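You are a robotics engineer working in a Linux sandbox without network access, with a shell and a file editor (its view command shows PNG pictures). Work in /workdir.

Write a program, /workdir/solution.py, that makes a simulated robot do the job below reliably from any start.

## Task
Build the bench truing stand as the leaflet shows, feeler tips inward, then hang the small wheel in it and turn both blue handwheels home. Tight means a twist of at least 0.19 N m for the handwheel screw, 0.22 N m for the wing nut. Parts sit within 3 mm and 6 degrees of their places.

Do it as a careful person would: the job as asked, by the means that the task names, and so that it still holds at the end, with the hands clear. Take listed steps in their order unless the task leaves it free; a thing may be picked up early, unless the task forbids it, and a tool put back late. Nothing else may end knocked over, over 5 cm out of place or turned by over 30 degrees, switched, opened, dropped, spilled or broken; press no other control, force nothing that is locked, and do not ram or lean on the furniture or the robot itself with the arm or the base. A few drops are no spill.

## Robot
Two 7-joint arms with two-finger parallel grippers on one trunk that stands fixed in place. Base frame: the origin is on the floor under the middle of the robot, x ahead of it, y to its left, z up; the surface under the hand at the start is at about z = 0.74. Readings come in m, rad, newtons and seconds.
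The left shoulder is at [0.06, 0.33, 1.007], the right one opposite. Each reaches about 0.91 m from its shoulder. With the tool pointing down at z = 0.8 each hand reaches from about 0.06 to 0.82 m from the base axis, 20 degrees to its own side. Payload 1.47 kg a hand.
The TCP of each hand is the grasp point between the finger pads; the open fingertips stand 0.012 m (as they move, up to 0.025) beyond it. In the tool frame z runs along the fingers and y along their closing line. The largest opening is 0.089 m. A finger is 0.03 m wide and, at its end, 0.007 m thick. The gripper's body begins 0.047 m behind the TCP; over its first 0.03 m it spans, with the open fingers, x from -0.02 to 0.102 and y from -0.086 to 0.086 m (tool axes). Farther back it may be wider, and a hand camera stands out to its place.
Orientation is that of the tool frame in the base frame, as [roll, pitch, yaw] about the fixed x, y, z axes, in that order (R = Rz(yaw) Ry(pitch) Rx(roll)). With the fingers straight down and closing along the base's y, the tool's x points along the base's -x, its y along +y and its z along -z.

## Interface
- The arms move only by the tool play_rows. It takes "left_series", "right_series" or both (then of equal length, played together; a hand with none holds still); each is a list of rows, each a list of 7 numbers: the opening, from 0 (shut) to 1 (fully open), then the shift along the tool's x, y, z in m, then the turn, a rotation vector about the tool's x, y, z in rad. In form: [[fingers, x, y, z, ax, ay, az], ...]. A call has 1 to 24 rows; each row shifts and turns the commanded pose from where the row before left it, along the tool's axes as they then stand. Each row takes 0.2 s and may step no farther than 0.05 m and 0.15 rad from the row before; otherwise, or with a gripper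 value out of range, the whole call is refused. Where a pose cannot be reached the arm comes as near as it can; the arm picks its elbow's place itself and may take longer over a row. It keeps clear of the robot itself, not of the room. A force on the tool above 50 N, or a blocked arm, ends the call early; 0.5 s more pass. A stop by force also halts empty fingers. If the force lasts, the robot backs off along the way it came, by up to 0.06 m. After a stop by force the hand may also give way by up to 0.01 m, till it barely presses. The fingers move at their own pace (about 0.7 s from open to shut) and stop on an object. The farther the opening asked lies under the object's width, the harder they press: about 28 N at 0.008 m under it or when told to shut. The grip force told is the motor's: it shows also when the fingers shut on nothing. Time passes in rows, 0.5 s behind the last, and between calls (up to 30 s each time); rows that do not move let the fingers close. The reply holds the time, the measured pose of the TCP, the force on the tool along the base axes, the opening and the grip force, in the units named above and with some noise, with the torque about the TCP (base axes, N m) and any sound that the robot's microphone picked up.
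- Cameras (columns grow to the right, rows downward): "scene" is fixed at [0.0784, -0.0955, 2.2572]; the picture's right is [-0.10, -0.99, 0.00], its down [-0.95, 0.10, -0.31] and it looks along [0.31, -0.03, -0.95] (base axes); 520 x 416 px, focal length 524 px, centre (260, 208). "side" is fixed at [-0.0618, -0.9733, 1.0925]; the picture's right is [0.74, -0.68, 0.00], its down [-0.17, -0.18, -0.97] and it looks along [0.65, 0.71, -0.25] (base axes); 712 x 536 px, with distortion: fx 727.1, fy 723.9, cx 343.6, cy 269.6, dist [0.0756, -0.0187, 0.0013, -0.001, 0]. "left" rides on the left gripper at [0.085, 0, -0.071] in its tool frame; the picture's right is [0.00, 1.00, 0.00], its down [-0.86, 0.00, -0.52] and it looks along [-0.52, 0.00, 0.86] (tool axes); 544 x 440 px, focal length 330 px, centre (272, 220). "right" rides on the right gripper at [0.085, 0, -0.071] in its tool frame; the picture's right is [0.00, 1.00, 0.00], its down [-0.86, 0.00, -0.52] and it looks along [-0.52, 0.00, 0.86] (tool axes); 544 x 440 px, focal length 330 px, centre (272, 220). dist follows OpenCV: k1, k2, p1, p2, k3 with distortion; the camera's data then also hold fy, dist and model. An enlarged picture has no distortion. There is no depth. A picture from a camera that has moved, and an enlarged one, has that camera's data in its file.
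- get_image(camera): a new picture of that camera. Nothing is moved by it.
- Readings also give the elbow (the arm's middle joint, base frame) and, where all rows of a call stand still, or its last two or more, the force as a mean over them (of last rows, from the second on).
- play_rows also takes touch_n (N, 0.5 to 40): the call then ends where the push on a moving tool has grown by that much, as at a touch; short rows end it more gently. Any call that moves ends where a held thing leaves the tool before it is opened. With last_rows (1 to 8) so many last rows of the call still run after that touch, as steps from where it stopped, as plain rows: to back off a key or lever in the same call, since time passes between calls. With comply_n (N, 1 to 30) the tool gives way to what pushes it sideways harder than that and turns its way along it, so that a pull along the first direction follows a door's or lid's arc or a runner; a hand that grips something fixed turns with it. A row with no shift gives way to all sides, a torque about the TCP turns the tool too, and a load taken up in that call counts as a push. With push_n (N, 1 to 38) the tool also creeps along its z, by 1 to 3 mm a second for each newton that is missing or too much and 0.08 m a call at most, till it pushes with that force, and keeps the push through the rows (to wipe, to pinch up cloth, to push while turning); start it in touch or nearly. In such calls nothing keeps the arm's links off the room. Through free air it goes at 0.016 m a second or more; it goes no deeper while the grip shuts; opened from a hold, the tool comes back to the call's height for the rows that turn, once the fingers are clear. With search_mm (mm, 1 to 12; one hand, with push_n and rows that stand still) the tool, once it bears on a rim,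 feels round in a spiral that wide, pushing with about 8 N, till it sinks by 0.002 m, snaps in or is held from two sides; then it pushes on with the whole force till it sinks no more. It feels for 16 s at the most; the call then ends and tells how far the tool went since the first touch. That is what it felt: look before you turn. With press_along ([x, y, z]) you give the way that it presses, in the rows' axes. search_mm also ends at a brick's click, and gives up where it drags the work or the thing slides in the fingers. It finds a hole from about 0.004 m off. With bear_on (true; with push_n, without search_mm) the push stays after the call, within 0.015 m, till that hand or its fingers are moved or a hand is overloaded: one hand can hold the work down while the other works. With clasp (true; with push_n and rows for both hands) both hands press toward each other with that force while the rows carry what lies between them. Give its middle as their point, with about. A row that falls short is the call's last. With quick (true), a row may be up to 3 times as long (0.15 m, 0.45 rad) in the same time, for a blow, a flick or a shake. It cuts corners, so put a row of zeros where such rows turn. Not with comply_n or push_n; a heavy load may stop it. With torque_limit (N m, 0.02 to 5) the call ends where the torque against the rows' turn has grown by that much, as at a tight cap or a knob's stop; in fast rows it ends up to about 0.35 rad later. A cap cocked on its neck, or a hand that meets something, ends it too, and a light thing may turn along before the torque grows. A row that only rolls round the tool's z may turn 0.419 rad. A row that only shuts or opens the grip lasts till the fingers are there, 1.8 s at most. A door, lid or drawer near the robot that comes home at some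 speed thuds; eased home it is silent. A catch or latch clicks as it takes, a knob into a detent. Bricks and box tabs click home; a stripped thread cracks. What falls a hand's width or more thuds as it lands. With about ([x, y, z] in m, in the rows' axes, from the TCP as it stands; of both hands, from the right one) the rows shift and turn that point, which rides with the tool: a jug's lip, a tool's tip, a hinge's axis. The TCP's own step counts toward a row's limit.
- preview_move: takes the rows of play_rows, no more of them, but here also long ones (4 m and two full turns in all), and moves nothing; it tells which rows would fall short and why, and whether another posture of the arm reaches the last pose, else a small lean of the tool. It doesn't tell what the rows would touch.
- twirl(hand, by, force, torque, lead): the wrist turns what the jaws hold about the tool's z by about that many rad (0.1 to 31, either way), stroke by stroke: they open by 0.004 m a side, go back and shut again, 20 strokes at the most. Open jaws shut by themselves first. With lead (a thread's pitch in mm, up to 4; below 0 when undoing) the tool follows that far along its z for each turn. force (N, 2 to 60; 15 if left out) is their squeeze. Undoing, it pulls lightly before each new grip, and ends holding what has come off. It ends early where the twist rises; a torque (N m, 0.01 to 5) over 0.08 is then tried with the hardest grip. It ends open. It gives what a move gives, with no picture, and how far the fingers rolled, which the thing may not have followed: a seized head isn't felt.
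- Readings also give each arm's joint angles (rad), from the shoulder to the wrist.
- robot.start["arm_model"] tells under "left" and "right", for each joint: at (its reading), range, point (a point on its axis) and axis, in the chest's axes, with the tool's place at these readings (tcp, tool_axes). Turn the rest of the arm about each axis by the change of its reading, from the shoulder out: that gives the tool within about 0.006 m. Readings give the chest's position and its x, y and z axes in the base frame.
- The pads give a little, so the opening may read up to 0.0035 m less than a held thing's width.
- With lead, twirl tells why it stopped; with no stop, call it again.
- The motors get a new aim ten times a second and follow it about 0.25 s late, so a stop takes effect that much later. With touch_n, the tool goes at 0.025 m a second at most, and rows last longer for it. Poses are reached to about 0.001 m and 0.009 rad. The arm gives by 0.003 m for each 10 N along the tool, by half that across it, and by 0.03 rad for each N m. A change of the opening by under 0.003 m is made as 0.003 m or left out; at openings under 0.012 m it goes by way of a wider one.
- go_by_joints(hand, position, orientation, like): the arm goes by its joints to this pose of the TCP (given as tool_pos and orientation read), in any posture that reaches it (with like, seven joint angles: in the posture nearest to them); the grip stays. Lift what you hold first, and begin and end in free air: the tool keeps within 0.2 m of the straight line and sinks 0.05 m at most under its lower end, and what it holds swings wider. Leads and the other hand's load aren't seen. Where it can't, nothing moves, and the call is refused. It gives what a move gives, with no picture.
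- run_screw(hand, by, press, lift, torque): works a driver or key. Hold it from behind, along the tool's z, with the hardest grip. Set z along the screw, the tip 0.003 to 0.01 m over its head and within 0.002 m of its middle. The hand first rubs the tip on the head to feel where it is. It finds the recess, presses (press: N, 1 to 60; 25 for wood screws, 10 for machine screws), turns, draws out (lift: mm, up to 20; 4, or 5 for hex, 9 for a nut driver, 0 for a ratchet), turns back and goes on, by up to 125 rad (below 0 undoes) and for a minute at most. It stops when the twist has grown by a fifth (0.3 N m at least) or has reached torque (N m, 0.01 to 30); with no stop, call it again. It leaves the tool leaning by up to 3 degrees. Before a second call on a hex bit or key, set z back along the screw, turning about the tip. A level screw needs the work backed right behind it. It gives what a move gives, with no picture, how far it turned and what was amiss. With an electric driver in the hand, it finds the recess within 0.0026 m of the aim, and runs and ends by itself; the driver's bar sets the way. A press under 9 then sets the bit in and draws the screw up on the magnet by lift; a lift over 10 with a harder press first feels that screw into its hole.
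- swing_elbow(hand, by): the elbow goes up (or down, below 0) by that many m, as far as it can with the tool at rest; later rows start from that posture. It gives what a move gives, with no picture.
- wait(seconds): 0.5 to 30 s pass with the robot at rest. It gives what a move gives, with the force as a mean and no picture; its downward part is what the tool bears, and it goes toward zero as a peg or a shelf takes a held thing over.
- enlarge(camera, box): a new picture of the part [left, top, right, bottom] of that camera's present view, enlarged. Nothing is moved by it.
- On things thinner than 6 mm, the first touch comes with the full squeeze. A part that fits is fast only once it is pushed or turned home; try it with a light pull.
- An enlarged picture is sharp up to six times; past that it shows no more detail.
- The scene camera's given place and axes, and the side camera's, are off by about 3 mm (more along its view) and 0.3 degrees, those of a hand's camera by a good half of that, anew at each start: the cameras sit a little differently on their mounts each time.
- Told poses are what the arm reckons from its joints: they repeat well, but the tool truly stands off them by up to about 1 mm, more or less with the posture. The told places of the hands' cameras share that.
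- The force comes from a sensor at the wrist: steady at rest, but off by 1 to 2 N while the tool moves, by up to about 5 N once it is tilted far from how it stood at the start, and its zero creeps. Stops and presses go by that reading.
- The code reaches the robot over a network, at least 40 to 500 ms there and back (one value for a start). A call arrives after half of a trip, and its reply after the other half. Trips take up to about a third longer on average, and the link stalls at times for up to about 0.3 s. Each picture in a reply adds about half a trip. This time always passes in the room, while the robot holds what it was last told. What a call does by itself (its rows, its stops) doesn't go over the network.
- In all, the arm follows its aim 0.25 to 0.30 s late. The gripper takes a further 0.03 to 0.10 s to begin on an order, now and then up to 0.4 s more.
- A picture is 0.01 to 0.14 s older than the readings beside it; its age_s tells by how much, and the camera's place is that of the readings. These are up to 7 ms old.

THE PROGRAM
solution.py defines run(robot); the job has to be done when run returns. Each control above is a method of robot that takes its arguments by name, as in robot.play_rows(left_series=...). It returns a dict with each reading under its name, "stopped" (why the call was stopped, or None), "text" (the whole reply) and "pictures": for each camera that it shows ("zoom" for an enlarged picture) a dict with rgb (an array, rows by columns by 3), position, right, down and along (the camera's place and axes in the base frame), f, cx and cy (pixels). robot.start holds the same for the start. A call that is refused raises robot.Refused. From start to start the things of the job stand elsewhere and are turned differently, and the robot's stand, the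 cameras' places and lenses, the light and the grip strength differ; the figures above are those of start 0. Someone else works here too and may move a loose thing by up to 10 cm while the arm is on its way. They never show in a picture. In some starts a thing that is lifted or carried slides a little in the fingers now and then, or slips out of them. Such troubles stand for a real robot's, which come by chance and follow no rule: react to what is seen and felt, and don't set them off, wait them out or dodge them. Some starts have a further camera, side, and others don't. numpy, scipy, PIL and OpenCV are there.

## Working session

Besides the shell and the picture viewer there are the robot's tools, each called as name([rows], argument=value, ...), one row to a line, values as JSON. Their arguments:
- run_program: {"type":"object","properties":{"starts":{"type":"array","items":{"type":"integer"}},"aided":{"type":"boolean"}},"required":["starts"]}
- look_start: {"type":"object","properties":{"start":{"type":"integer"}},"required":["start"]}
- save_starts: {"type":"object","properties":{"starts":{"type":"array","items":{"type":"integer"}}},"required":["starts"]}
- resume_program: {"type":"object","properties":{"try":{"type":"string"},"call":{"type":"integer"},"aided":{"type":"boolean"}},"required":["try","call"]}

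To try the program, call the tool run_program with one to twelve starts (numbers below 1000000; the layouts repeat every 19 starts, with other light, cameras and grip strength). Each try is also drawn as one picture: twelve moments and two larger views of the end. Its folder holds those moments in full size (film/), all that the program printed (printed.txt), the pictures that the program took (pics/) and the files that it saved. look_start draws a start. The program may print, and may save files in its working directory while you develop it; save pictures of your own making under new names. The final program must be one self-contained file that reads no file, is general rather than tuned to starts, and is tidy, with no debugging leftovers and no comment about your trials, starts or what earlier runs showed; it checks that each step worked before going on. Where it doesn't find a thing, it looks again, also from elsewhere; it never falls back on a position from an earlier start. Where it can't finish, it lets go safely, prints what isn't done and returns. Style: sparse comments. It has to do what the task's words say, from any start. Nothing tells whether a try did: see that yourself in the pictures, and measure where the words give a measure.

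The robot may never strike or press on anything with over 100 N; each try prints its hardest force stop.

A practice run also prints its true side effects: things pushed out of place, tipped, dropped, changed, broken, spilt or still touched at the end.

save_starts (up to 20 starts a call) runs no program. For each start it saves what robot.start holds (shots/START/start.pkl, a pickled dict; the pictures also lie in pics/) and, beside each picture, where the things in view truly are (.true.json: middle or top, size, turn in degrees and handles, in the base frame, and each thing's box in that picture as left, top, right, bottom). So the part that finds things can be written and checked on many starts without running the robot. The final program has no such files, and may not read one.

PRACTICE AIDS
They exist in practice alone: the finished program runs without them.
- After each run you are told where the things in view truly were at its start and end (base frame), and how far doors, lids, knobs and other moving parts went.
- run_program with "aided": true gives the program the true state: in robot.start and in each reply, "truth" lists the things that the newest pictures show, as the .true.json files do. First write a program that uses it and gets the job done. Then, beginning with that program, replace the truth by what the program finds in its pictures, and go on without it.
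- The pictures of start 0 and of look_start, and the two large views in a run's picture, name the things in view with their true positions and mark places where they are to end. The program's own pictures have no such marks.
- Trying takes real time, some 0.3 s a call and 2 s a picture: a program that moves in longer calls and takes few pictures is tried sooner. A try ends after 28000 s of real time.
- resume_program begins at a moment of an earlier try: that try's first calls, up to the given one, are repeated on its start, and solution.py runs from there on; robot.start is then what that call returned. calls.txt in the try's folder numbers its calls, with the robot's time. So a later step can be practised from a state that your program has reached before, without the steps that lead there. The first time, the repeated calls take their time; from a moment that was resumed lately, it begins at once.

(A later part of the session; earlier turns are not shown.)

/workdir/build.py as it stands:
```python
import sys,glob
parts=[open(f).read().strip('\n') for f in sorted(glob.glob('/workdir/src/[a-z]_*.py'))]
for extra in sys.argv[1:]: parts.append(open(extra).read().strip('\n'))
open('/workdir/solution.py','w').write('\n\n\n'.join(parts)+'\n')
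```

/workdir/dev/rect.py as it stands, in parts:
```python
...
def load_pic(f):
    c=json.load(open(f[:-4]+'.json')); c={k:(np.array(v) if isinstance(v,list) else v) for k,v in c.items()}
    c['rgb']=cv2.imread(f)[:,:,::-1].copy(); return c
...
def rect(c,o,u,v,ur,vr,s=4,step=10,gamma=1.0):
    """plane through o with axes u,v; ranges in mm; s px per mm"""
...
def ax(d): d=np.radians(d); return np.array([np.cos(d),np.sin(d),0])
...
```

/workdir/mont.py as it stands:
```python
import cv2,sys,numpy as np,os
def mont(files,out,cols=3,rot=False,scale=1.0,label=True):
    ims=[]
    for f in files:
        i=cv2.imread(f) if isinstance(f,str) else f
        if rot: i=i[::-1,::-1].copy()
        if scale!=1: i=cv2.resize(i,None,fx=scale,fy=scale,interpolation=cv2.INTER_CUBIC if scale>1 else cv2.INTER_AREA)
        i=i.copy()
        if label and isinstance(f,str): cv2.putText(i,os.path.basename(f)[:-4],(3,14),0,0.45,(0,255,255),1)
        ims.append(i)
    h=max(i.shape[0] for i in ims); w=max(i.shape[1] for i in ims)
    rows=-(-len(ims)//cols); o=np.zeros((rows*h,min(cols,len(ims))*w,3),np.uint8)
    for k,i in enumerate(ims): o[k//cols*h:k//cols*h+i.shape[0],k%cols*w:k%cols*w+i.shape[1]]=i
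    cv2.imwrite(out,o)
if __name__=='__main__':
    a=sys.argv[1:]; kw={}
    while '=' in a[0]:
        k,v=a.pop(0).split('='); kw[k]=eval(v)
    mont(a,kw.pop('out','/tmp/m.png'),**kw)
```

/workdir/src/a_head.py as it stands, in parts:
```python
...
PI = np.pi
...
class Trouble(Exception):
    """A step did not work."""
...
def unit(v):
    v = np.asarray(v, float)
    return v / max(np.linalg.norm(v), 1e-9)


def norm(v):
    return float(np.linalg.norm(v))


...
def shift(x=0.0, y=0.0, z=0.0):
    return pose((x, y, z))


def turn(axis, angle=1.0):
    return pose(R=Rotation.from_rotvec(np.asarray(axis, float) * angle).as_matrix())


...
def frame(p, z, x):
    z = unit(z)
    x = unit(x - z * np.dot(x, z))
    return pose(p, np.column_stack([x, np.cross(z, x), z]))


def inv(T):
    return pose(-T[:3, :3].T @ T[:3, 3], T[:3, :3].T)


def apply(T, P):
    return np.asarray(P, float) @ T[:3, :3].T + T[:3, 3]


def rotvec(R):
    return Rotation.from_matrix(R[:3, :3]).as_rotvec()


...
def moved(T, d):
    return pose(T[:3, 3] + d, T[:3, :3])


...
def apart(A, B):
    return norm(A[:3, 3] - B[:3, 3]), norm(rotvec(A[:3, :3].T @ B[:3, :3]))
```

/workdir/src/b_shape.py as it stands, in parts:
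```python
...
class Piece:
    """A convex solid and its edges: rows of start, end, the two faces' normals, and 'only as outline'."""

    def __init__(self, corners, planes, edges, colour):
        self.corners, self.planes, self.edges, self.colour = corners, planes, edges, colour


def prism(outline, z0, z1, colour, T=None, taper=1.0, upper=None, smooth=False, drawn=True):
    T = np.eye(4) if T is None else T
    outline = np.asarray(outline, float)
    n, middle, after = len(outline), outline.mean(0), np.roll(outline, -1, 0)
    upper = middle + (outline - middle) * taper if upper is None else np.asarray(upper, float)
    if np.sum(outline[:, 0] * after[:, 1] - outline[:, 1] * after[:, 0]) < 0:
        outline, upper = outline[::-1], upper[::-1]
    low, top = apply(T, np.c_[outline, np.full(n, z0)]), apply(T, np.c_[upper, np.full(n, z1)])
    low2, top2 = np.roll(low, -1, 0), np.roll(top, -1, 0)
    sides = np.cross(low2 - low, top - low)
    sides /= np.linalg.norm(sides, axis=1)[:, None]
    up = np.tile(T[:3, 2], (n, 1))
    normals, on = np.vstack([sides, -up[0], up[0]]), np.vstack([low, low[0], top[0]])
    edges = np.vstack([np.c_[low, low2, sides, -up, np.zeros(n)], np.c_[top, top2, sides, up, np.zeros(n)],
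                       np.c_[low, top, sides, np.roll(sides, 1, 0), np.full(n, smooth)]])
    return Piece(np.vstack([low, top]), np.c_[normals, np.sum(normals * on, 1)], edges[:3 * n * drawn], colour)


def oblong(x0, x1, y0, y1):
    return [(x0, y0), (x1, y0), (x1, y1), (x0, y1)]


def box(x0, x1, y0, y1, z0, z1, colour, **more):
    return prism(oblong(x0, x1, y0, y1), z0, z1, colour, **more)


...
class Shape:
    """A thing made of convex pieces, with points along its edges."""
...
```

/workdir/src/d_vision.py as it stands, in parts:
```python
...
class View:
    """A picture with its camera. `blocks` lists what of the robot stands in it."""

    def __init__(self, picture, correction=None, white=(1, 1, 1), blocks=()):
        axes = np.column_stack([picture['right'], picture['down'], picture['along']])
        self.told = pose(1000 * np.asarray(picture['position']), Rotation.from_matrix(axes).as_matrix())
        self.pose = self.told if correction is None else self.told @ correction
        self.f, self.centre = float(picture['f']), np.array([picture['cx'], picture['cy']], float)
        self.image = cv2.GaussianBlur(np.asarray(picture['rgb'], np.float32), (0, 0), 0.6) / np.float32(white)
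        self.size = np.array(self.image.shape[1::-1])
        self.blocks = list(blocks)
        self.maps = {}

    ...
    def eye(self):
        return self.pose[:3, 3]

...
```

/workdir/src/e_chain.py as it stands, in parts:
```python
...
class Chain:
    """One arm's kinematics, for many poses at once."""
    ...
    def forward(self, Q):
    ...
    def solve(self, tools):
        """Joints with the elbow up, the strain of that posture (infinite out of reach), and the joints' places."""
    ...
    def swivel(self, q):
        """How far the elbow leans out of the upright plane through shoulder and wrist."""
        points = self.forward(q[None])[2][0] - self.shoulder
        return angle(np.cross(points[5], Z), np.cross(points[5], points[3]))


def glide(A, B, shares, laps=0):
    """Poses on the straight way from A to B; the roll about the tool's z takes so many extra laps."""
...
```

View /tmp/m.png

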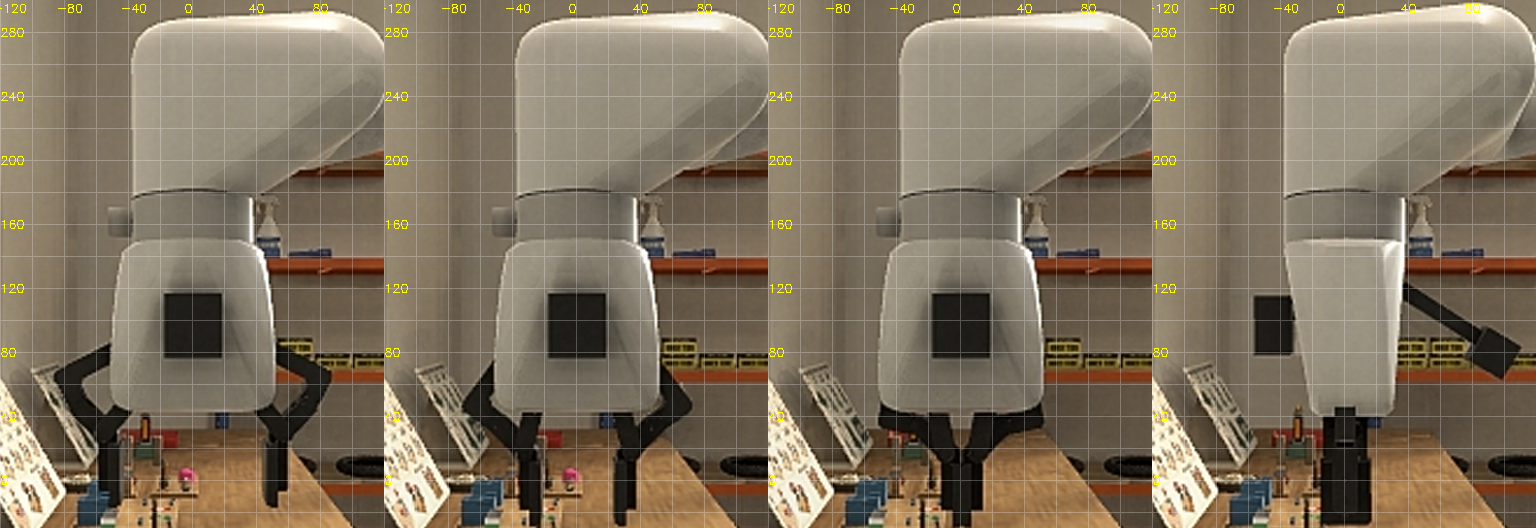

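```bash
cd /workdir; python3 - <<'E'
s=open('src/b_shape.py').read()
s=s.replace('''    def __init__(self, corners, planes, edges, colour):
        self.corners, self.planes, self.edges, self.colour = corners, planes, edges, colour
''','''    def __init__(self, corners, planes, edges, colour, hull=None):
        self.corners, self.planes, self.edges, self.colour, self.hull = corners, planes, edges, colour, hull


def block(x0, x1, y0, y1, z0, z1):
    """A box, as the matrix that maps the cube from -1 to 1 onto it."""
    return pose(((x0 + x1) / 2, (y0 + y1) / 2, (z0 + z1) / 2), np.diag([x1 - x0, y1 - y0, z1 - z0]) / 2)


def room(moving, fixed, cap=40.0):
    """For each of the moving boxes about the least distance from the fixed ones; below 0 where they overlap."""
    A = moving.reshape(-1, 4, 4)
    least = np.full(len(A), cap)
    span = np.abs(A[:, :3, :3]).sum(2)[:, None] + np.abs(fixed[:, :3, :3]).sum(2)
    i, j = np.nonzero((np.abs(A[:, None, :3, 3] - fixed[:, :3, 3]) - span).max(2) < cap)
    A, B = A[i, :3], fixed[j, :3]
    a, b = A[:, :, :3].transpose(0, 2, 1), B[:, :, :3].transpose(0, 2, 1)
    axes = np.concatenate([a, b, np.cross(a[:, :, None], b[:, None]).reshape(-1, 9, 3) + 1e-6], 1)
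    axes /= np.linalg.norm(axes, axis=2, keepdims=True)
    sides = np.abs(axes @ np.concatenate([B[:, :, 3:] - A[:, :, 3:], A[:, :, :3], B[:, :, :3]], 2))
    np.minimum.at(least, i, (sides[..., 0] - sides[..., 1:].sum(2)).max(1))
    return least.reshape(moving.shape[:-2])
''')
s=s.replace('''    return Piece(np.vstack([low, top]), np.c_[normals, np.sum(normals * on, 1)], edges[:3 * n * drawn], colour)
''','''    (x0, y0), (x1, y1) = outline.min(0), outline.max(0)
    return Piece(np.vstack([low, top]), np.c_[normals, np.sum(normals * on, 1)], edges[:3 * n * drawn], colour,
                 T @ block(x0, x1, y0, y1, z0, z1))
''')
open('src/b_shape.py','w').write(s)
E
cat > src/f_arm.py <<'E'
# ---------------------------------------------------------------- the arms

WIDEST = 88.8
MOUNT = frame((85, 0, -70), (-0.518, 0, 0.8553), Y)
FINGER = Shape([box(-14.6, 14.6, 0, 2.24, -46, -3.5, 'black'),
                box(-14.6, 14.6, 0, 2.24, -3.5, -1.6, 'black', upper=oblong(-12.7, 12.7, 0, 2.24)),
                box(-15.26, 15.26, 2.24, 8.47, -47, -2.3, 'black', upper=oblong(-15.26, 15.26, 2.24, 6.88)),
                box(-15.26, 15.26, 2.24, 6.88, -2.3, 0, 'black', upper=oblong(-13, 13, 2.24, 6.88)),
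                box(-7.1, 7.1, 2.24, 14.15, -47, -11.4, 'black'),
                box(-17, 17, -1, 30, -80, -46, 'black', drawn=False)], 2.0)
FINGER_ROOM = Shape([box(-17, 17, -1, 9.5, -50, 1, 'black'), box(-9, 9, 0, 16, -50, -9, 'black'),
                     box(-18, 18, -1, 50, -85, -46, 'black')], 50)


def tip(gap):
    """How far the fingertips stand beyond the TCP."""
    return np.sqrt(55 ** 2 - (gap / 2 - 8.935) ** 2) - 29.04


def fingers(gap, shape=FINGER):
    return [(shape, turn(Z, a) @ shift(0, gap / 2, tip(gap))) for a in (0, PI)]


def hand_hull(gap):
    """Boxes round the hand; the first four are the fingers, the others carry a margin."""
    t, a, knuckle = tip(gap), gap / 2, 54 + 0.45 * gap - 0.0009 * gap ** 2
    pair = [block(-15.3, 15.3, a, a + 7.5, t - 47, t), block(-7, 7, a, a + 14, t - 47, t - 11)]
    return np.array([*pair, *(turn(Z, PI) @ pair),
                     block(-16, 16, -a - 25, a + 25, -60, t - 47), block(-12, 12, -knuckle, knuckle, -90, t - 55),
                     block(-27, 27, -52, 52, -120, -45), block(-38, 38, -48, 48, -180, -100),
                     block(-57, 0, -18, 18, -118, -78), block(-41, 41, -41, 41, -292, -180),
                     MOUNT @ block(-15, 15, -15, 15, -27, 3), block(30, 88, -8, 8, -127, -84)])


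def link_hull(points):
    """Boxes round the forearm and the wrist."""
    a, b = points[:, [3, 5]], points[:, [5, 6]]
    z = (b - a) / np.linalg.norm(b - a, axis=2, keepdims=True)
    x = np.cross(z, Z) + 1e-6
    x /= np.linalg.norm(x, axis=2, keepdims=True)
    hull = np.tile(np.eye(4), (len(points), 2, 1, 1))
    hull[:, :, :3] = np.stack([70 * x, 50 * np.cross(z, x), (b - a) / 2 + 40 * z, (a + b) / 2], 3)
    return hull


def aimed(eye, target, up):
    """The tool pose whose camera stands at `eye` and looks at `target`."""
    along = np.asarray(target, float) - eye
    return frame(eye, along, np.cross(along, up)) @ inv(MOUNT)


class Arm:
    def __init__(self, robot, side, readings):
        self.robot, self.side, self.readings = robot, side, readings
        chest = pose(1000 * np.array(readings['chest position']), np.array(readings['chest axes']).T)
        self.chain = Chain(readings['arm_model'][side], chest)
        self.aim, self.opening = self.pose, self.gap
        self.mount, self.white = MOUNT, np.ones(3)
        self.held = self.grip = None

    def read(self, name):
        return np.array(self.readings[f'{self.side}_{name}'], float)

    @property
    def pose(self):
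        return pose(1000 * self.read('tool_pos'), Rotation.from_euler('xyz', self.read('orientation')).as_matrix())

    @property
    def gap(self):
        return 1000 * float(self.read('finger_gap'))

    @property
    def hull(self):
        points = self.chain.forward(self.read('joint angles')[None])[2]
        return np.concatenate([self.pose @ hand_hull(self.gap), link_hull(points)[0]])

    def call(self, name, **arguments):
        try:
            reply = getattr(self.robot, name)(**arguments)
        except self.robot.Refused as refusal:
            raise Trouble(f'the robot refused a move ({refusal})')
        self.readings.update(reply)
        return reply

    def rows(self, path, gaps):
        steps = [inv(a) @ b for a, b in zip([self.aim, *path], path)]
        return [[float(np.clip(g / WIDEST, 0, 1)), *(s[:3, 3] / 1000).tolist(), *rotvec(s).tolist()]
                for s, g in zip(steps, gaps)]

    def play(self, path, gap=None, **options):
        """One row for each pose; gives the reason if the arm stopped early."""
        gaps = np.broadcast_to(self.opening if gap is None else gap, len(path))
        for i in range(0, len(path), 24):
            part = path[i:i + 24]
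            stopped = self.call('play_rows', **{self.side + '_series': self.rows(part, gaps[i:])}, **options)['stopped']
            self.opening = float(gaps[i + len(part) - 1])
            off, twist = apart(part[-1], self.pose)
            self.aim = self.pose if stopped or 'push_n' in options or off > 6 or twist > 0.05 else part[-1]
            if stopped:
                return stopped
        return None

    def line(self, goal, pace=30.0, spin=0.14, start=None):
        start = self.aim if start is None else start
        off, twist = apart(start, goal)
        n = int(max(off / pace, 1.05 * twist / spin)) + 1
        return list(glide(start, goal, np.arange(1, n + 1) / n))

    def move(self, goal, pace=30.0, gap=None):
        self.follow(self.line(goal, pace), gap)

    def follow(self, path, gap=None):
        stopped = self.play(path, gap)
        if stopped or apart(self.pose, path[-1])[0] > 6:
            raise Trouble(f'the {self.side} arm did not arrive ({stopped})')

    def set_gap(self, gap):
        self.play([self.aim], gap)

    def settle(self, goal, within=0.4):
        """Goes to the goal and takes out what the joints lag behind."""
        for _ in range(3):
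            off, twist = apart(self.pose, goal)
            if off < within and twist < 0.006:
                break
            self.aim = self.pose
            self.move(goal, 10)

    def clearance(self, tools, gap, fixed, load=(), points=None):
        """The room left round the hand and what it carries, for each tool pose."""
        hull = np.concatenate([hand_hull(gap), load]) if len(load) else hand_hull(gap)
        moving = tools[:, None] @ hull
        if points is not None:
            moving = np.concatenate([moving, link_hull(points)], 1)
        return room(moving, fixed).min(1)

    def reaches(self, path):
        few = [path[i] for i in np.unique(np.linspace(0, len(path) - 1, 12).round().astype(int))]
        rows = self.rows(few, [self.opening] * len(few))
        try:
            return 'fall short' not in self.robot.preview_move(**{self.side + '_series': rows})['text']
        except self.robot.Refused:
            return False

    def ways(self, goal):
        """Lists of poses to pass on the way to the goal, the plainest first."""
        A, B = self.aim, goal
        yield [A, B]
        top = max(A[2, 3], B[2, 3])
        for pull, rise in sorted(itertools.product((0, 70, 140, 220), (0, 40, 80, 130, 180, 240, 300)),
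                                 key=lambda c: 1.5 * c[0] + c[1]):
            a, b = (moved(T, (top + rise - T[2, 3]) * Z) for T in (A, B))
            ends = [moved(T, pull * unit((self.chain.shoulder - T[:3, 3]) * (1, 1, 0))) for T in (a, b)]
            yield [A, a, b, B] if not pull else [A, a, ends[1], B]
            if pull:
                yield [A, ends[0], b, B]
                yield [A, *ends, B]
                yield [A, a, moved(b, -pull * X), moved(B, -pull * X), B]

    def route(self, goal, fixed, gap, load):
        ends = np.array([self.aim, goal])
        given = self.clearance(ends, gap, fixed, load) - 1.0
        Q = self.chain.solve(ends)[0]
        roll = self.read('joint angles')[6]
        for wanted in (20.0, 8.0):
            for way in self.ways(goal):
                way = [T for T, before in zip(way, [None, *way]) if before is None or sum(apart(T, before)) > 1e-3]
                for laps in (0, 1, -1):
                    legs = []
                    for A, B in zip(way, way[1:]):
                        off, twist = apart(A, B)
                        extra = laps * (twist > 1e-3)
                        n = int(max(off / 8, (twist + 2 * PI * abs(extra)) / 0.07)) + 1
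                        legs.append(glide(A, B, np.arange(1, n + 1) / n, extra))
                    path = np.concatenate(legs)
                    Q, strain, points = self.chain.solve(path)
                    if abs(np.unwrap([roll, *Q[:, 6]])[-1] - Q[-1, 6]) > 1:
                        continue
                    far = np.linalg.norm(path[:, None, :3, 3] - ends[:, :3, 3], axis=2)
                    need = np.minimum(wanted, (given + 0.15 * np.maximum(far - 25, 0)).min(1))
                    if np.isfinite(strain[far[:, 0] > 40]).all():
                        free = self.clearance(path, gap, fixed, load, points)
                        if (free >= need).all():
                            yield path, free, np.cumsum([len(leg) for leg in legs]) - 1
                    break

    def travel(self, goal, fixed, gap=None):
        """Goes round the fixed boxes to the goal, slower where they are near."""
        if max(apart(self.aim, goal)) < 0.01:
            return
        gap = self.opening if gap is None else gap
        load = self.grip @ self.held.kind.hull if self.held else ()
        if self.chain.swivel(self.read('joint angles')) > 0.35:
            self.call('swing_elbow', hand=self.side, by=0.3)
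        for path, free, corners in itertools.islice(self.route(goal, fixed, max(gap, self.gap), load), 6):
            pace = np.clip(12 + free, 14, 36 if self.held else 46)
            rows, last = [], self.aim
            for i, T in enumerate(path[:-1]):
                off, twist = apart(last, path[i + 1])
                if off > pace[i] or twist > 0.148 or i in corners:
                    rows.append(T)
                    last = T
            rows.append(goal)
            if self.reaches(rows):
                return self.follow(rows, gap)
        raise Trouble(f'the {self.side} arm finds no free way')

    def look(self, point=None, span=0.0):
        """A picture; with a point, enlarged so that it shows about `span` round it."""
        if point is None:
            picture = self.robot.get_image(camera=self.side)['pictures'][self.side]
        else:
            lens = self.readings['lenses'][self.side]
            q = apply(inv(self.pose @ self.mount), point)
            size = np.array(lens['rgb'].shape[1::-1])
            half = size / 2 * np.clip(span * lens['f'] / max(q[2], 1) / size[1], 1 / 6, 1)
            middle = np.clip((lens['cx'], lens['cy']) + lens['f'] * q[:2] / max(q[2], 1), half, size - half)
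            frame_box = np.r_[middle - half, middle + half].round().astype(int).tolist()
            picture = self.robot.enlarge(camera=self.side, box=frame_box)['pictures']['zoom']
        blocks = [(shape, self.pose @ at) for shape, at in fingers(self.gap, FINGER_ROOM)]
        return View(picture, self.pose @ self.mount, self.white, blocks)
E
python3 - <<'E'
s=open('/workdir/src/d_vision.py').read()
a=s.index("    def __init__(self, picture"); b=s.index("        self.f, self.centre")
s=s[:a]+'''    def __init__(self, picture, camera, white=(1, 1, 1), blocks=()):
        self.pose = camera
'''+s[b:]
open('/workdir/src/d_vision.py','w').write(s)
E
cat > dev/rec.py <<'E'
import pickle,time,os,sys
np.set_printoptions(precision=2,suppress=True,linewidth=170)
class Rec:
    """records the readings at each picture"""
    def __init__(s,robot):
        s.robot=robot; s.start=robot.start; s.Refused=robot.Refused; s.n=0; s.rd={k:v for k,v in robot.start.items() if k!='pictures'}; s.shots=[]; s.real={}; s.truth=robot.start.get('truth')
    def __getattr__(s,name):
        f=getattr(s.robot,name)
        def g(**k):
            t=time.time(); r=f(**k); s.n+=1
            a=s.real.setdefault(name,[0,0]); a[0]+=1; a[1]+=round(time.time()-t,2)
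            s.rd.update({a:b for a,b in r.items() if a!='pictures'})
            if name in('get_image','enlarge'):
                p=list(r['pictures'].values())[0]
                s.shots.append(dict(n=s.n,cam=k['camera'],rd={a:b for a,b in s.rd.items() if a!='arm_model'},pic={a:b for a,b in p.items() if a!='rgb'}))
                pickle.dump(s.shots,open('shots.pkl','wb'))
            return r
        return g
E
cat > dev/x2.py <<'E'
def run(robot):
    robot=Rec(robot); t0=time.time()
    rd=dict(robot.start); rd['lenses']=rd['pictures']
    L,R=Arm(robot,'left',rd),Arm(robot,'right',rd)
    unknown=np.array([block(150,1200,-1200,1200,0,970),block(560,1200,-1200,1200,0,1020),block(720,1200,-1200,1200,0,2000)])
    def go(a,T,g=None):
        o=R if a is L else L
        t=time.time(); a.travel(T,np.concatenate([unknown,o.hull]),g); print(a.side,(a.pose-T)[:3,3],round(apart(a.pose,T)[1],4),a.read('joint angles'),round(time.time()-t,1))
    def view(a,eye,tg,g=None,zs=()):
        go(a,aimed(np.array(eye,float),tg,np.array(eye)-a.chain.shoulder),g); a.look()
        for p,s in zs: a.look(np.array(p,float),s)
    view(R,(400,-500,1200),(450,-470,740),60)
    view(L,(470,40,1200),(530,0,740),60)
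    view(L,(500,260,1200),(560,260,740),60)
    view(L,(400,450,1200),(470,420,740),60)
    view(R,(540,-400,1200),(620,-380,740),60)
    view(R,(470,-170,1200),(540,-200,740),60)
    print(robot.real,time.time()-t0,t0)
E
python3 build.py dev/rec.py dev/x2.py; python3 -c "import solution"
```

```text
(no output)
```

run_program(starts=[0,1,2,3], aided=true)

```text
start 0: the program ran to its end; ended at 19 s after 18 calls; force stops 0; side effects: none; picture: runs/007_start0/film.png
truly, at the start (base frame, m): stand base middle [0.55, -0.122, 0.762], turned -86.0 degrees; stand upright middle [0.65, -0.384, 0.823], turned -11.0 degrees; stand upright middle [0.713, 0.159, 0.823], turned -5.0 degrees; stud washer middle [0.715, -0.467, 0.759], turned -90.0 degrees; stud washer middle [0.66, -0.467, 0.759], turned -90.0 degrees; stud washer middle [0.605, -0.467, 0.759], turned -90.0 degrees; gauge bar middle [0.433, -0.578, 0.751], turned 152.0 degrees; rim feeler middle [0.541, -0.523, 0.785], turned 0.0 degrees; rim feeler middle [0.541, -0.467, 0.785], turned 0.0 degrees; small spoked wheel middle [0.72, 0.303, 0.858], turned 157.0 degrees; wing nut middle [0.556, -0.398, 0.748], turned 99.0 degrees; wing nut middle [0.777, -0.415, 0.748], turned -34.0 degrees; wing nut middle [0.674, -0.585, 0.748], turned 49.0 degrees; handwheel screw middle [0.448, -0.412, 0.773], turned -169.0 degrees; handwheel screw middle [0.532, 0.197, 0.773], turned -15.0 degrees; screw cradle middle [0.448, -0.418, 0.758], turned -87.0 degrees
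truly, at the end (base frame, m): stand base middle [0.55, -0.122, 0.762], turned -86.0 degrees; stand upright middle [0.65, -0.384, 0.823], turned -11.0 degrees; stand upright middle [0.713, 0.159, 0.823], turned -5.0 degrees; stud washer middle [0.715, -0.467, 0.759], turned -90.0 degrees; stud washer middle [0.66, -0.467, 0.759], turned -90.0 degrees; stud washer middle [0.605, -0.467, 0.759], turned -90.0 degrees; gauge bar middle [0.433, -0.578, 0.751], turned 152.0 degrees; rim feeler middle [0.541, -0.523, 0.785], turned 0.0 degrees; rim feeler middle [0.541, -0.467, 0.785], turned 0.0 degrees; small spoked wheel middle [0.72, 0.303, 0.858], turned 157.0 degrees; wing nut middle [0.556, -0.398, 0.748], turned 99.0 degrees; wing nut middle [0.777, -0.415, 0.748], turned -34.0 degrees; wing nut middle [0.674, -0.585, 0.748], turned 49.0 degrees; handwheel screw middle [0.448, -0.412, 0.773], turned -169.0 degrees; handwheel screw middle [0.532, 0.197, 0.773], turned -15.0 degrees; screw cradle middle [0.448, -0.418, 0.758], turned -87.0 degrees
right [-0.3   0.5  -0.17] 0.0046 [-0.43 -0.93 -0.06  2.65  0.11  0.81 -0.09] 4.4
left [-0.88  0.36 -0.5 ] 0.0012 [ 0.34 -0.47  0.26  2.42  0.24  0.48 -0.17] 4.6
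left [-0.51  0.53 -0.6 ] 0.0046 [ 0.04 -0.68  0.1   2.56  0.1   0.58 -0.08] 2.3
left [-0.72  1.04  0.09] 0.0044 [-0.24 -1.04 -0.11  2.72  0.03  0.78 -0.03] 2.5
right [ 0.26  0.39 -0.03] 0.0011 [-0.2  -0.51  0.05  2.47  0.2   0.48 -0.14] 2.2
right [-0.46  0.25  0.53] 0.0062 [ 0.02 -0.73  0.33  2.56  0.2   0.62 -0.14] 2.2
{'preview_move': [6, 2.06], 'play_rows': [6, 15.879999999999999], 'get_image': [6, 4.0600000000000005]} 22.248350620269775 1798407931.1254272

start 1: the program ran to its end; ended at 24 s after 20 calls; force stops 0; side effects: none; picture: runs/007_start1/film.png
truly, at the start (base frame, m): stand base middle [0.369, 0.045, 0.762], turned -91.0 degrees; stand upright middle [0.43, -0.244, 0.823], turned 3.0 degrees; stand upright middle [0.482, 0.346, 0.823], turned -3.0 degrees; stud washer middle [0.572, -0.325, 0.759], turned -93.0 degrees; stud washer middle [0.517, -0.322, 0.759], turned -93.0 degrees; stud washer middle [0.462, -0.319, 0.759], turned -93.0 degrees; gauge bar middle [0.286, -0.393, 0.751], turned 171.0 degrees; rim feeler middle [0.396, -0.371, 0.785], turned -3.0 degrees; rim feeler middle [0.399, -0.315, 0.785], turned -3.0 degrees; small spoked wheel middle [0.516, 0.465, 0.858], turned 175.0 degrees; wing nut middle [0.651, -0.202, 0.748], turned 145.0 degrees; wing nut middle [0.64, -0.356, 0.748], turned 138.0 degrees; wing nut middle [0.603, -0.419, 0.748], turned 50.0 degrees; handwheel screw middle [0.305, -0.211, 0.773], turned -161.0 degrees; handwheel screw middle [0.294, 0.349, 0.773], turned -18.0 degrees; leaflet middle [0.597, 0.09, 0.873], turned -90.0 degrees
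truly, at the end (base frame, m): stand base middle [0.369, 0.045, 0.762], turned -91.0 degrees; stand upright middle [0.43, -0.244, 0.823], turned 3.0 degrees; stand upright middle [0.482, 0.346, 0.823], turned -3.0 degrees; stud washer middle [0.572, -0.325, 0.759], turned -93.0 degrees; stud washer middle [0.517, -0.322, 0.759], turned -93.0 degrees; stud washer middle [0.462, -0.319, 0.759], turned -93.0 degrees; gauge bar middle [0.286, -0.393, 0.751], turned 171.0 degrees; rim feeler middle [0.396, -0.371, 0.785], turned -3.0 degrees; rim feeler middle [0.399, -0.315, 0.785], turned -3.0 degrees; small spoked wheel middle [0.516, 0.465, 0.858], turned 175.0 degrees; wing nut middle [0.651, -0.202, 0.748], turned 145.0 degrees; wing nut middle [0.64, -0.356, 0.748], turned 138.0 degrees; wing nut middle [0.603, -0.419, 0.748], turned 50.0 degrees; handwheel screw middle [0.305, -0.211, 0.773], turned -161.0 degrees; handwheel screw middle [0.294, 0.349, 0.773], turned -18.0 degrees; screw cradle middle [0.297, 0.355, 0.758], turned 64.0 degrees
right [ 0.2  -0.    0.13] 0.0042 [-0.48 -0.93 -0.02  2.65  0.16  0.82 -0.13] 8.1
left [-0.07 -0.43 -0.1 ] 0.001 [ 0.43 -0.46  0.17  2.42  0.16  0.47 -0.12] 4.9
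left [ 0.19  0.54 -0.  ] 0.0057 [ 0.11 -0.67  0.04  2.55  0.02  0.58 -0.02] 2.9
left [-0.32  0.15 -1.01] 0.0062 [-0.18 -1.05 -0.15  2.73 -0.04  0.78  0.04] 2.6
right [ 0.86 -0.01  0.57] 0.0049 [-0.26 -0.51  0.11  2.47  0.25  0.49 -0.18] 2.3
right [-0.07  0.26 -0.17] 0.0056 [-0.03 -0.74  0.37  2.56  0.26  0.62 -0.18] 2.3
{'swing_elbow': [1, 1.43], 'preview_move': [6, 2.73], 'play_rows': [7, 18.790000000000003], 'get_image': [6, 4.2700000000000005]} 27.519165992736816 1798407931.4259686

start 2: the program ran to its end; ended at 18 s after 18 calls; force stops 0; side effects: none; picture: runs/007_start2/film.png
truly, at the start (base frame, m): stand base middle [0.497, 0.088, 0.762], turned -91.0 degrees; stand upright middle [0.591, -0.186, 0.823], turned 10.0 degrees; stand upright middle [0.547, 0.35, 0.823], turned 17.0 degrees; stud washer middle [0.665, -0.267, 0.759], turned -90.0 degrees; stud washer middle [0.61, -0.267, 0.759], turned -90.0 degrees; stud washer middle [0.555, -0.267, 0.759], turned -90.0 degrees; gauge bar middle [0.469, -0.439, 0.751], turned 32.0 degrees; rim feeler middle [0.491, -0.323, 0.785], turned 0.0 degrees; rim feeler middle [0.491, -0.267, 0.785], turned 0.0 degrees; small spoked wheel middle [0.628, 0.497, 0.858], turned -176.0 degrees; wing nut middle [0.69, -0.163, 0.748], turned 73.0 degrees; wing nut middle [0.725, -0.324, 0.748], turned 124.0 degrees; wing nut middle [0.336, -0.246, 0.748], turned 86.0 degrees; handwheel screw middle [0.403, -0.234, 0.773], turned 178.0 degrees; handwheel screw middle [0.392, 0.353, 0.773], turned 21.0 degrees; screw cradle middle [0.392, 0.36, 0.758], turned 104.0 degrees
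truly, at the end (base frame, m): stand base middle [0.497, 0.088, 0.762], turned -91.0 degrees; stand upright middle [0.591, -0.186, 0.823], turned 10.0 degrees; stand upright middle [0.547, 0.35, 0.823], turned 17.0 degrees; stud washer middle [0.665, -0.267, 0.759], turned -90.0 degrees; stud washer middle [0.61, -0.267, 0.759], turned -90.0 degrees; stud washer middle [0.555, -0.267, 0.759], turned -90.0 degrees; gauge bar middle [0.469, -0.439, 0.751], turned 32.0 degrees; rim feeler middle [0.491, -0.323, 0.785], turned 0.0 degrees; rim feeler middle [0.491, -0.267, 0.785], turned 0.0 degrees; small spoked wheel middle [0.628, 0.497, 0.858], turned -176.0 degrees; wing nut middle [0.69, -0.163, 0.748], turned 73.0 degrees; wing nut middle [0.725, -0.324, 0.748], turned 124.0 degrees; wing nut middle [0.336, -0.246, 0.748], turned 86.0 degrees; handwheel screw middle [0.403, -0.234, 0.773], turned 178.0 degrees; handwheel screw middle [0.392, 0.353, 0.773], turned 21.0 degrees; screw cradle middle [0.401, -0.241, 0.758], turned -99.0 degrees
right [ 0.29 -0.22 -0.47] 0.0026 [-0.29 -0.94 -0.16  2.65 -0.06  0.81  0.05] 4.4
left [ 0.72  0.36 -0.3 ] 0.0019 [ 0.34 -0.46  0.26  2.42  0.24  0.48 -0.18] 4.7
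left [0.49 0.22 0.4 ] 0.0074 [ 0.04 -0.67  0.1   2.54  0.1   0.59 -0.08] 2.1
left [ 0.18 -0.07  0.79] 0.0023 [-0.24 -1.03 -0.1   2.72  0.03  0.79 -0.02] 2.4
right [-0.25 -0.02 -0.53] 0.007 [-0.04 -0.52 -0.09  2.48  0.03  0.47 -0.01] 2.4
right [ 0.14 -0.15 -1.17] 0.0032 [ 0.18 -0.7   0.18  2.56  0.01  0.6  -0.01] 2.3
{'preview_move': [6, 1.59], 'play_rows': [6, 16.84], 'get_image': [6, 4.4]} 23.039593935012817 1798407932.2881513

start 3: the program ran to its end; ended at 28 s after 20 calls; force stops 0; side effects: none; picture: runs/007_start3/film.png
truly, at the start (base frame, m): stand base middle [0.426, -0.02, 0.762], turned -93.0 degrees; stand upright middle [0.466, -0.268, 0.823], turned -2.0 degrees; stand upright middle [0.488, 0.278, 0.823], turned -28.0 degrees; stud washer middle [0.633, -0.374, 0.759], turned -92.0 degrees; stud washer middle [0.578, -0.372, 0.759], turned -92.0 degrees; stud washer middle [0.523, -0.37, 0.759], turned -92.0 degrees; gauge bar middle [0.33, -0.43, 0.751], turned -39.0 degrees; rim feeler middle [0.457, -0.423, 0.785], turned -2.0 degrees; rim feeler middle [0.459, -0.367, 0.785], turned -2.0 degrees; small spoked wheel middle [0.522, 0.43, 0.858], turned -164.0 degrees; wing nut middle [0.7, -0.39, 0.748], turned -80.0 degrees; wing nut middle [0.569, -0.45, 0.758], turned 11.0 degrees; wing nut middle [0.439, -0.516, 0.748], turned 77.0 degrees; handwheel screw middle [0.356, -0.282, 0.773], turned -172.0 degrees; handwheel screw middle [0.321, 0.276, 0.773], turned -17.0 degrees; leaflet middle [0.68, 0.023, 0.873], turned -93.0 degrees
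truly, at the end (base frame, m): stand base middle [0.426, -0.02, 0.762], turned -93.0 degrees; stand upright middle [0.466, -0.268, 0.823], turned -2.0 degrees; stand upright middle [0.488, 0.278, 0.823], turned -28.0 degrees; stud washer middle [0.633, -0.374, 0.759], turned -92.0 degrees; stud washer middle [0.578, -0.372, 0.759], turned -92.0 degrees; stud washer middle [0.523, -0.37, 0.759], turned -92.0 degrees; gauge bar middle [0.33, -0.43, 0.751], turned -39.0 degrees; rim feeler middle [0.457, -0.423, 0.785], turned -2.0 degrees; rim feeler middle [0.459, -0.367, 0.785], turned -2.0 degrees; small spoked wheel middle [0.522, 0.43, 0.858], turned -164.0 degrees; wing nut middle [0.7, -0.39, 0.748], turned -80.0 degrees; wing nut middle [0.569, -0.45, 0.758], turned 11.0 degrees; wing nut middle [0.439, -0.516, 0.748], turned 77.0 degrees; handwheel screw middle [0.356, -0.282, 0.773], turned -172.0 degrees; handwheel screw middle [0.321, 0.276, 0.773], turned -17.0 degrees; wheel chock middle [0.522, 0.43, 0.761], turned -74.0 degrees
right [-0.71 -0.62 -0.47] 0.0042 [-0.71 -0.94  0.14  2.63  0.4   0.87 -0.32] 8.7
left [-0.08 -0.04 -0.3 ] 0.005 [ 0.24 -0.48  0.35  2.42  0.33  0.49 -0.24] 5.2
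left [0.19 0.62 1.  ] 0.0035 [-0.04 -0.68  0.18  2.55  0.19  0.59 -0.14] 2.8
left [ 0.88 -0.27  0.79] 0.0043 [-0.32 -1.03 -0.04  2.72  0.13  0.79 -0.1 ] 3.3
right [-0.05  0.18 -0.33] 0.0039 [-0.54 -0.55  0.36  2.45  0.52  0.54 -0.37] 2.8
right [-0.66  0.25 -0.37] 0.0036 [-0.28 -0.82  0.55  2.53  0.55  0.7  -0.41] 2.5
{'swing_elbow': [1, 1.57], 'preview_move': [6, 3.7299999999999995], 'play_rows': [7, 19.789999999999996], 'get_image': [6, 5.029999999999999]} 30.378363847732544 1798407931.5057297
```

```bash
cd /workdir; python3 mont.py cols=3 scale=0.85 $(ls runs/007_start3/pics/0*_{left,right}.png | grep -v 000_)
```

```text
(no output)
```

View /tmp/m.png

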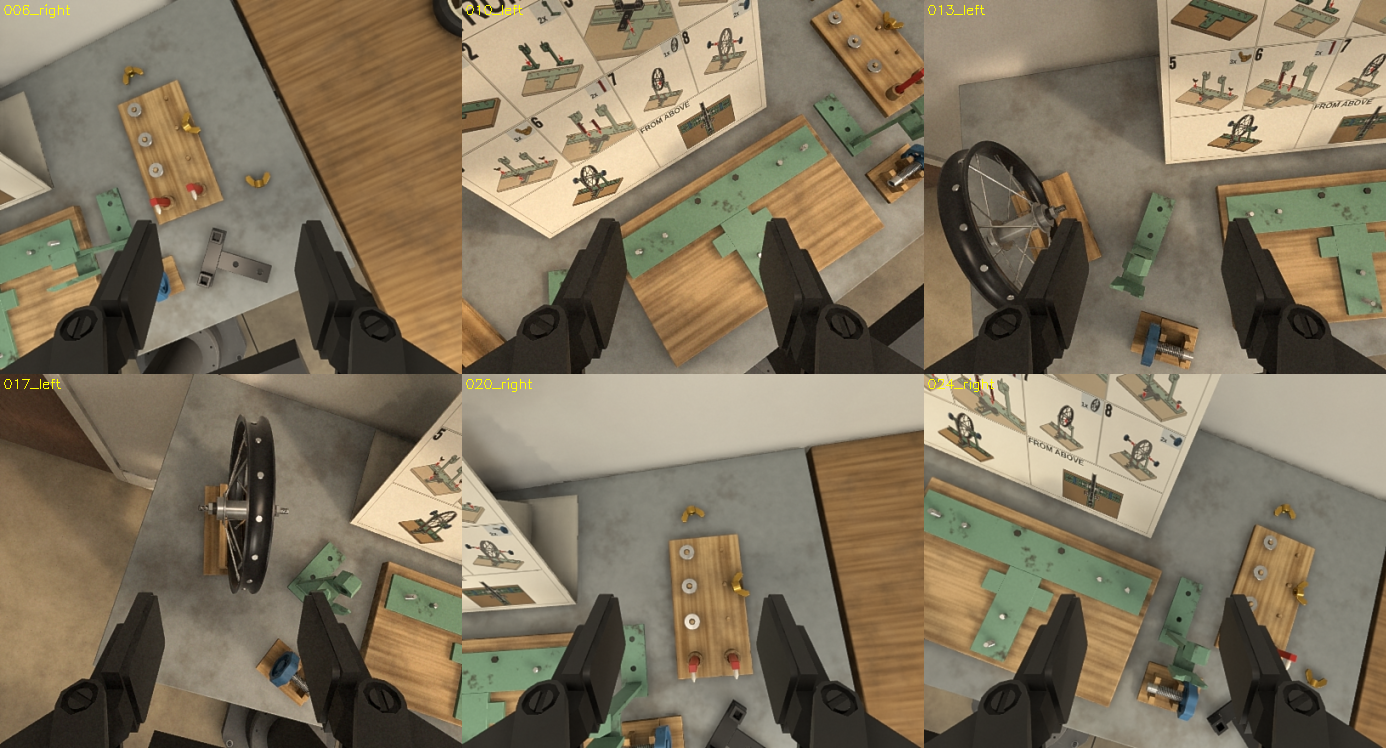

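```bash
cd /workdir; python3 mont.py cols=3 scale=0.85 rot=0 runs/005_start0/pics/{082_zoom,076_zoom,075_zoom,035_zoom,040_zoom,049_zoom,108_zoom}.png 2>/dev/null || python3 mont.py cols=3 scale=0.85 rot=1 runs/005_start0/pics/{082_zoom,075_zoom,035_zoom,040_zoom,049_zoom,108_zoom}.png
```

```text
(no output)
```

View /tmp/m.png

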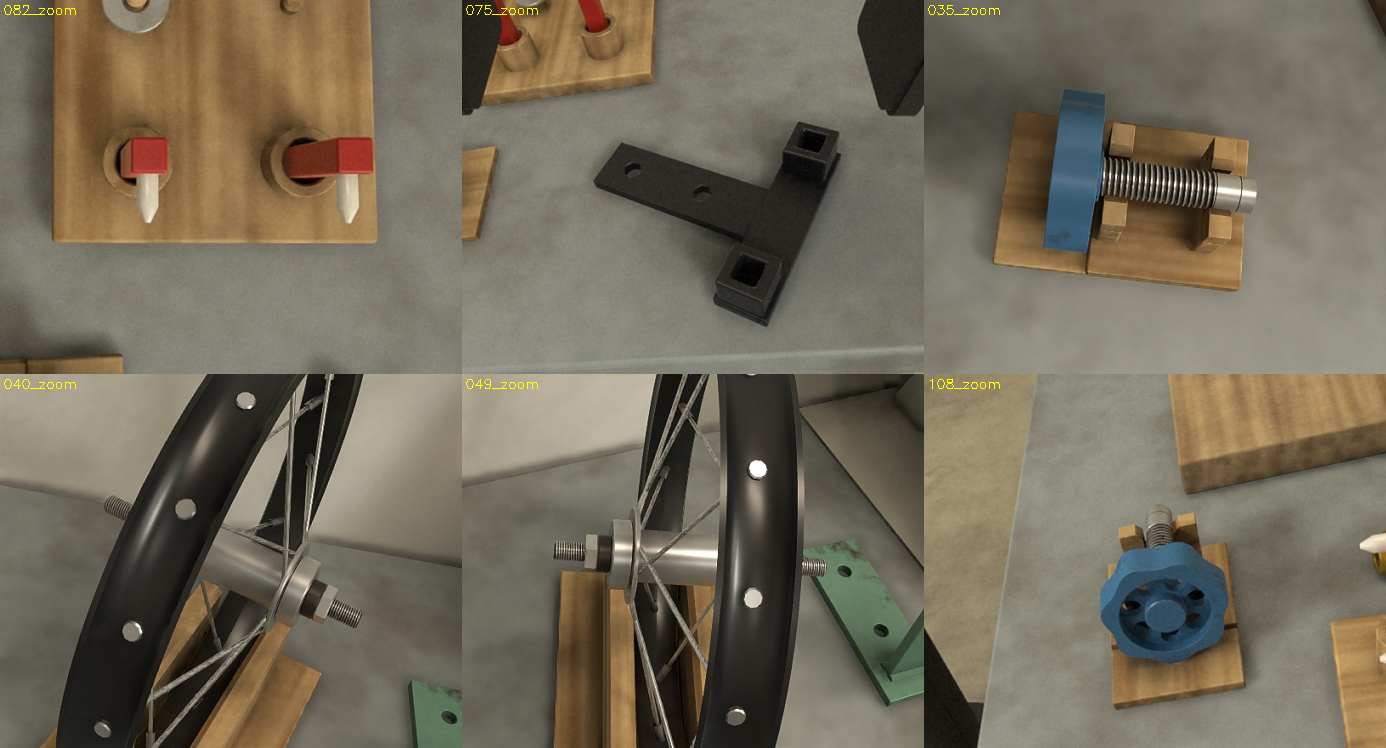

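```bash
cd /workdir; python3 - <<'E'
import json,glob
seen={}
for f in glob.glob('shots/*/pics/*.true.json')+glob.glob('runs/007*/pics/*.true.json'):
    for t in json.load(open(f))['things']:
        seen.setdefault(t['name'],set()).add((tuple(t['size']),t['tilt'],tuple(t['foot_top_z'])))
for k,v in seen.items(): print(k,sorted(v))
E
ls runs/007_start3/pics | head -20 | tr '\n' ' '; cat > /tmp/a.py <<'E'
import sys; sys.path.insert(0,'/workdir/dev')
from rect import *
P=lambda n: load_pic(glob.glob(f'/workdir/runs/007_start3/pics/{n:03d}_*.png')[0])
ims=[rect(P(20),[.68,.023,.74],ax(-93),ax(-3),(-260,-40),(-130,130),s=1.7,step=20),
rect(P(17),[.522,.43,.74],ax(-74),ax(16),(-100,100),(-130,130),s=1.7,step=20),
rect(P(13),[.522,.43,.858],ax(16),Z,(-130,130),(-130,130),s=1.7,step=20),
rect(L[[i for i,c in enumerate(L)][32]],[.6295,-.495,.75],ax(-90),ax(0),(-70,70),(-130,130),s=1.7,step=20)]
mont(ims,'/tmp/m.png',cols=4)
E
python3 /tmp/a.py
```

```text
stand base [((0.38, 0.22, 0.045), 0, (0.74, 0.785))]
stand upright [((0.166, 0.04, 0.125), 90, (0.74, 0.906))]
stud washer [((0.024, 0.024, 0.002), 0, (0.758, 0.76))]
gauge bar [((0.092, 0.108, 0.022), 0, (0.74, 0.762))]
rim feeler [((0.024, 0.01, 0.07), 0, (0.75, 0.82))]
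small spoked wheel [((0.215, 0.215, 0.116), 90, (0.75, 0.965))]
wing nut [((0.04, 0.016, 0.022), 90, (0.735, 0.761)), ((0.04, 0.016, 0.022), 90, (0.74, 0.756)), ((0.04, 0.016, 0.022), 90, (0.75, 0.766)), ((0.04, 0.016, 0.022), 102, (0.735, 0.761))]
handwheel screw [((0.055, 0.054, 0.069), 90, (0.744, 0.801))]
leaflet [((0.42, 0.193, 0.265), 0, (0.74, 1.005))]
screw cradle [((0.092, 0.06, 0.036), 0, (0.74, 0.776))]
wing nut board [((0.115, 0.22, 0.028), 0, (0.74, 0.767))]
000_left.json 000_left.png 000_right.json 000_right.png 000_scene.json 000_scene.png 000_side.json 000_side.png 006_right.json 006_right.png 010_left.json 010_left.png 013_left.json 013_left.png 017_left.json 017_left.png 020_right.json 020_right.png 024_right.json 024_right.png 
```

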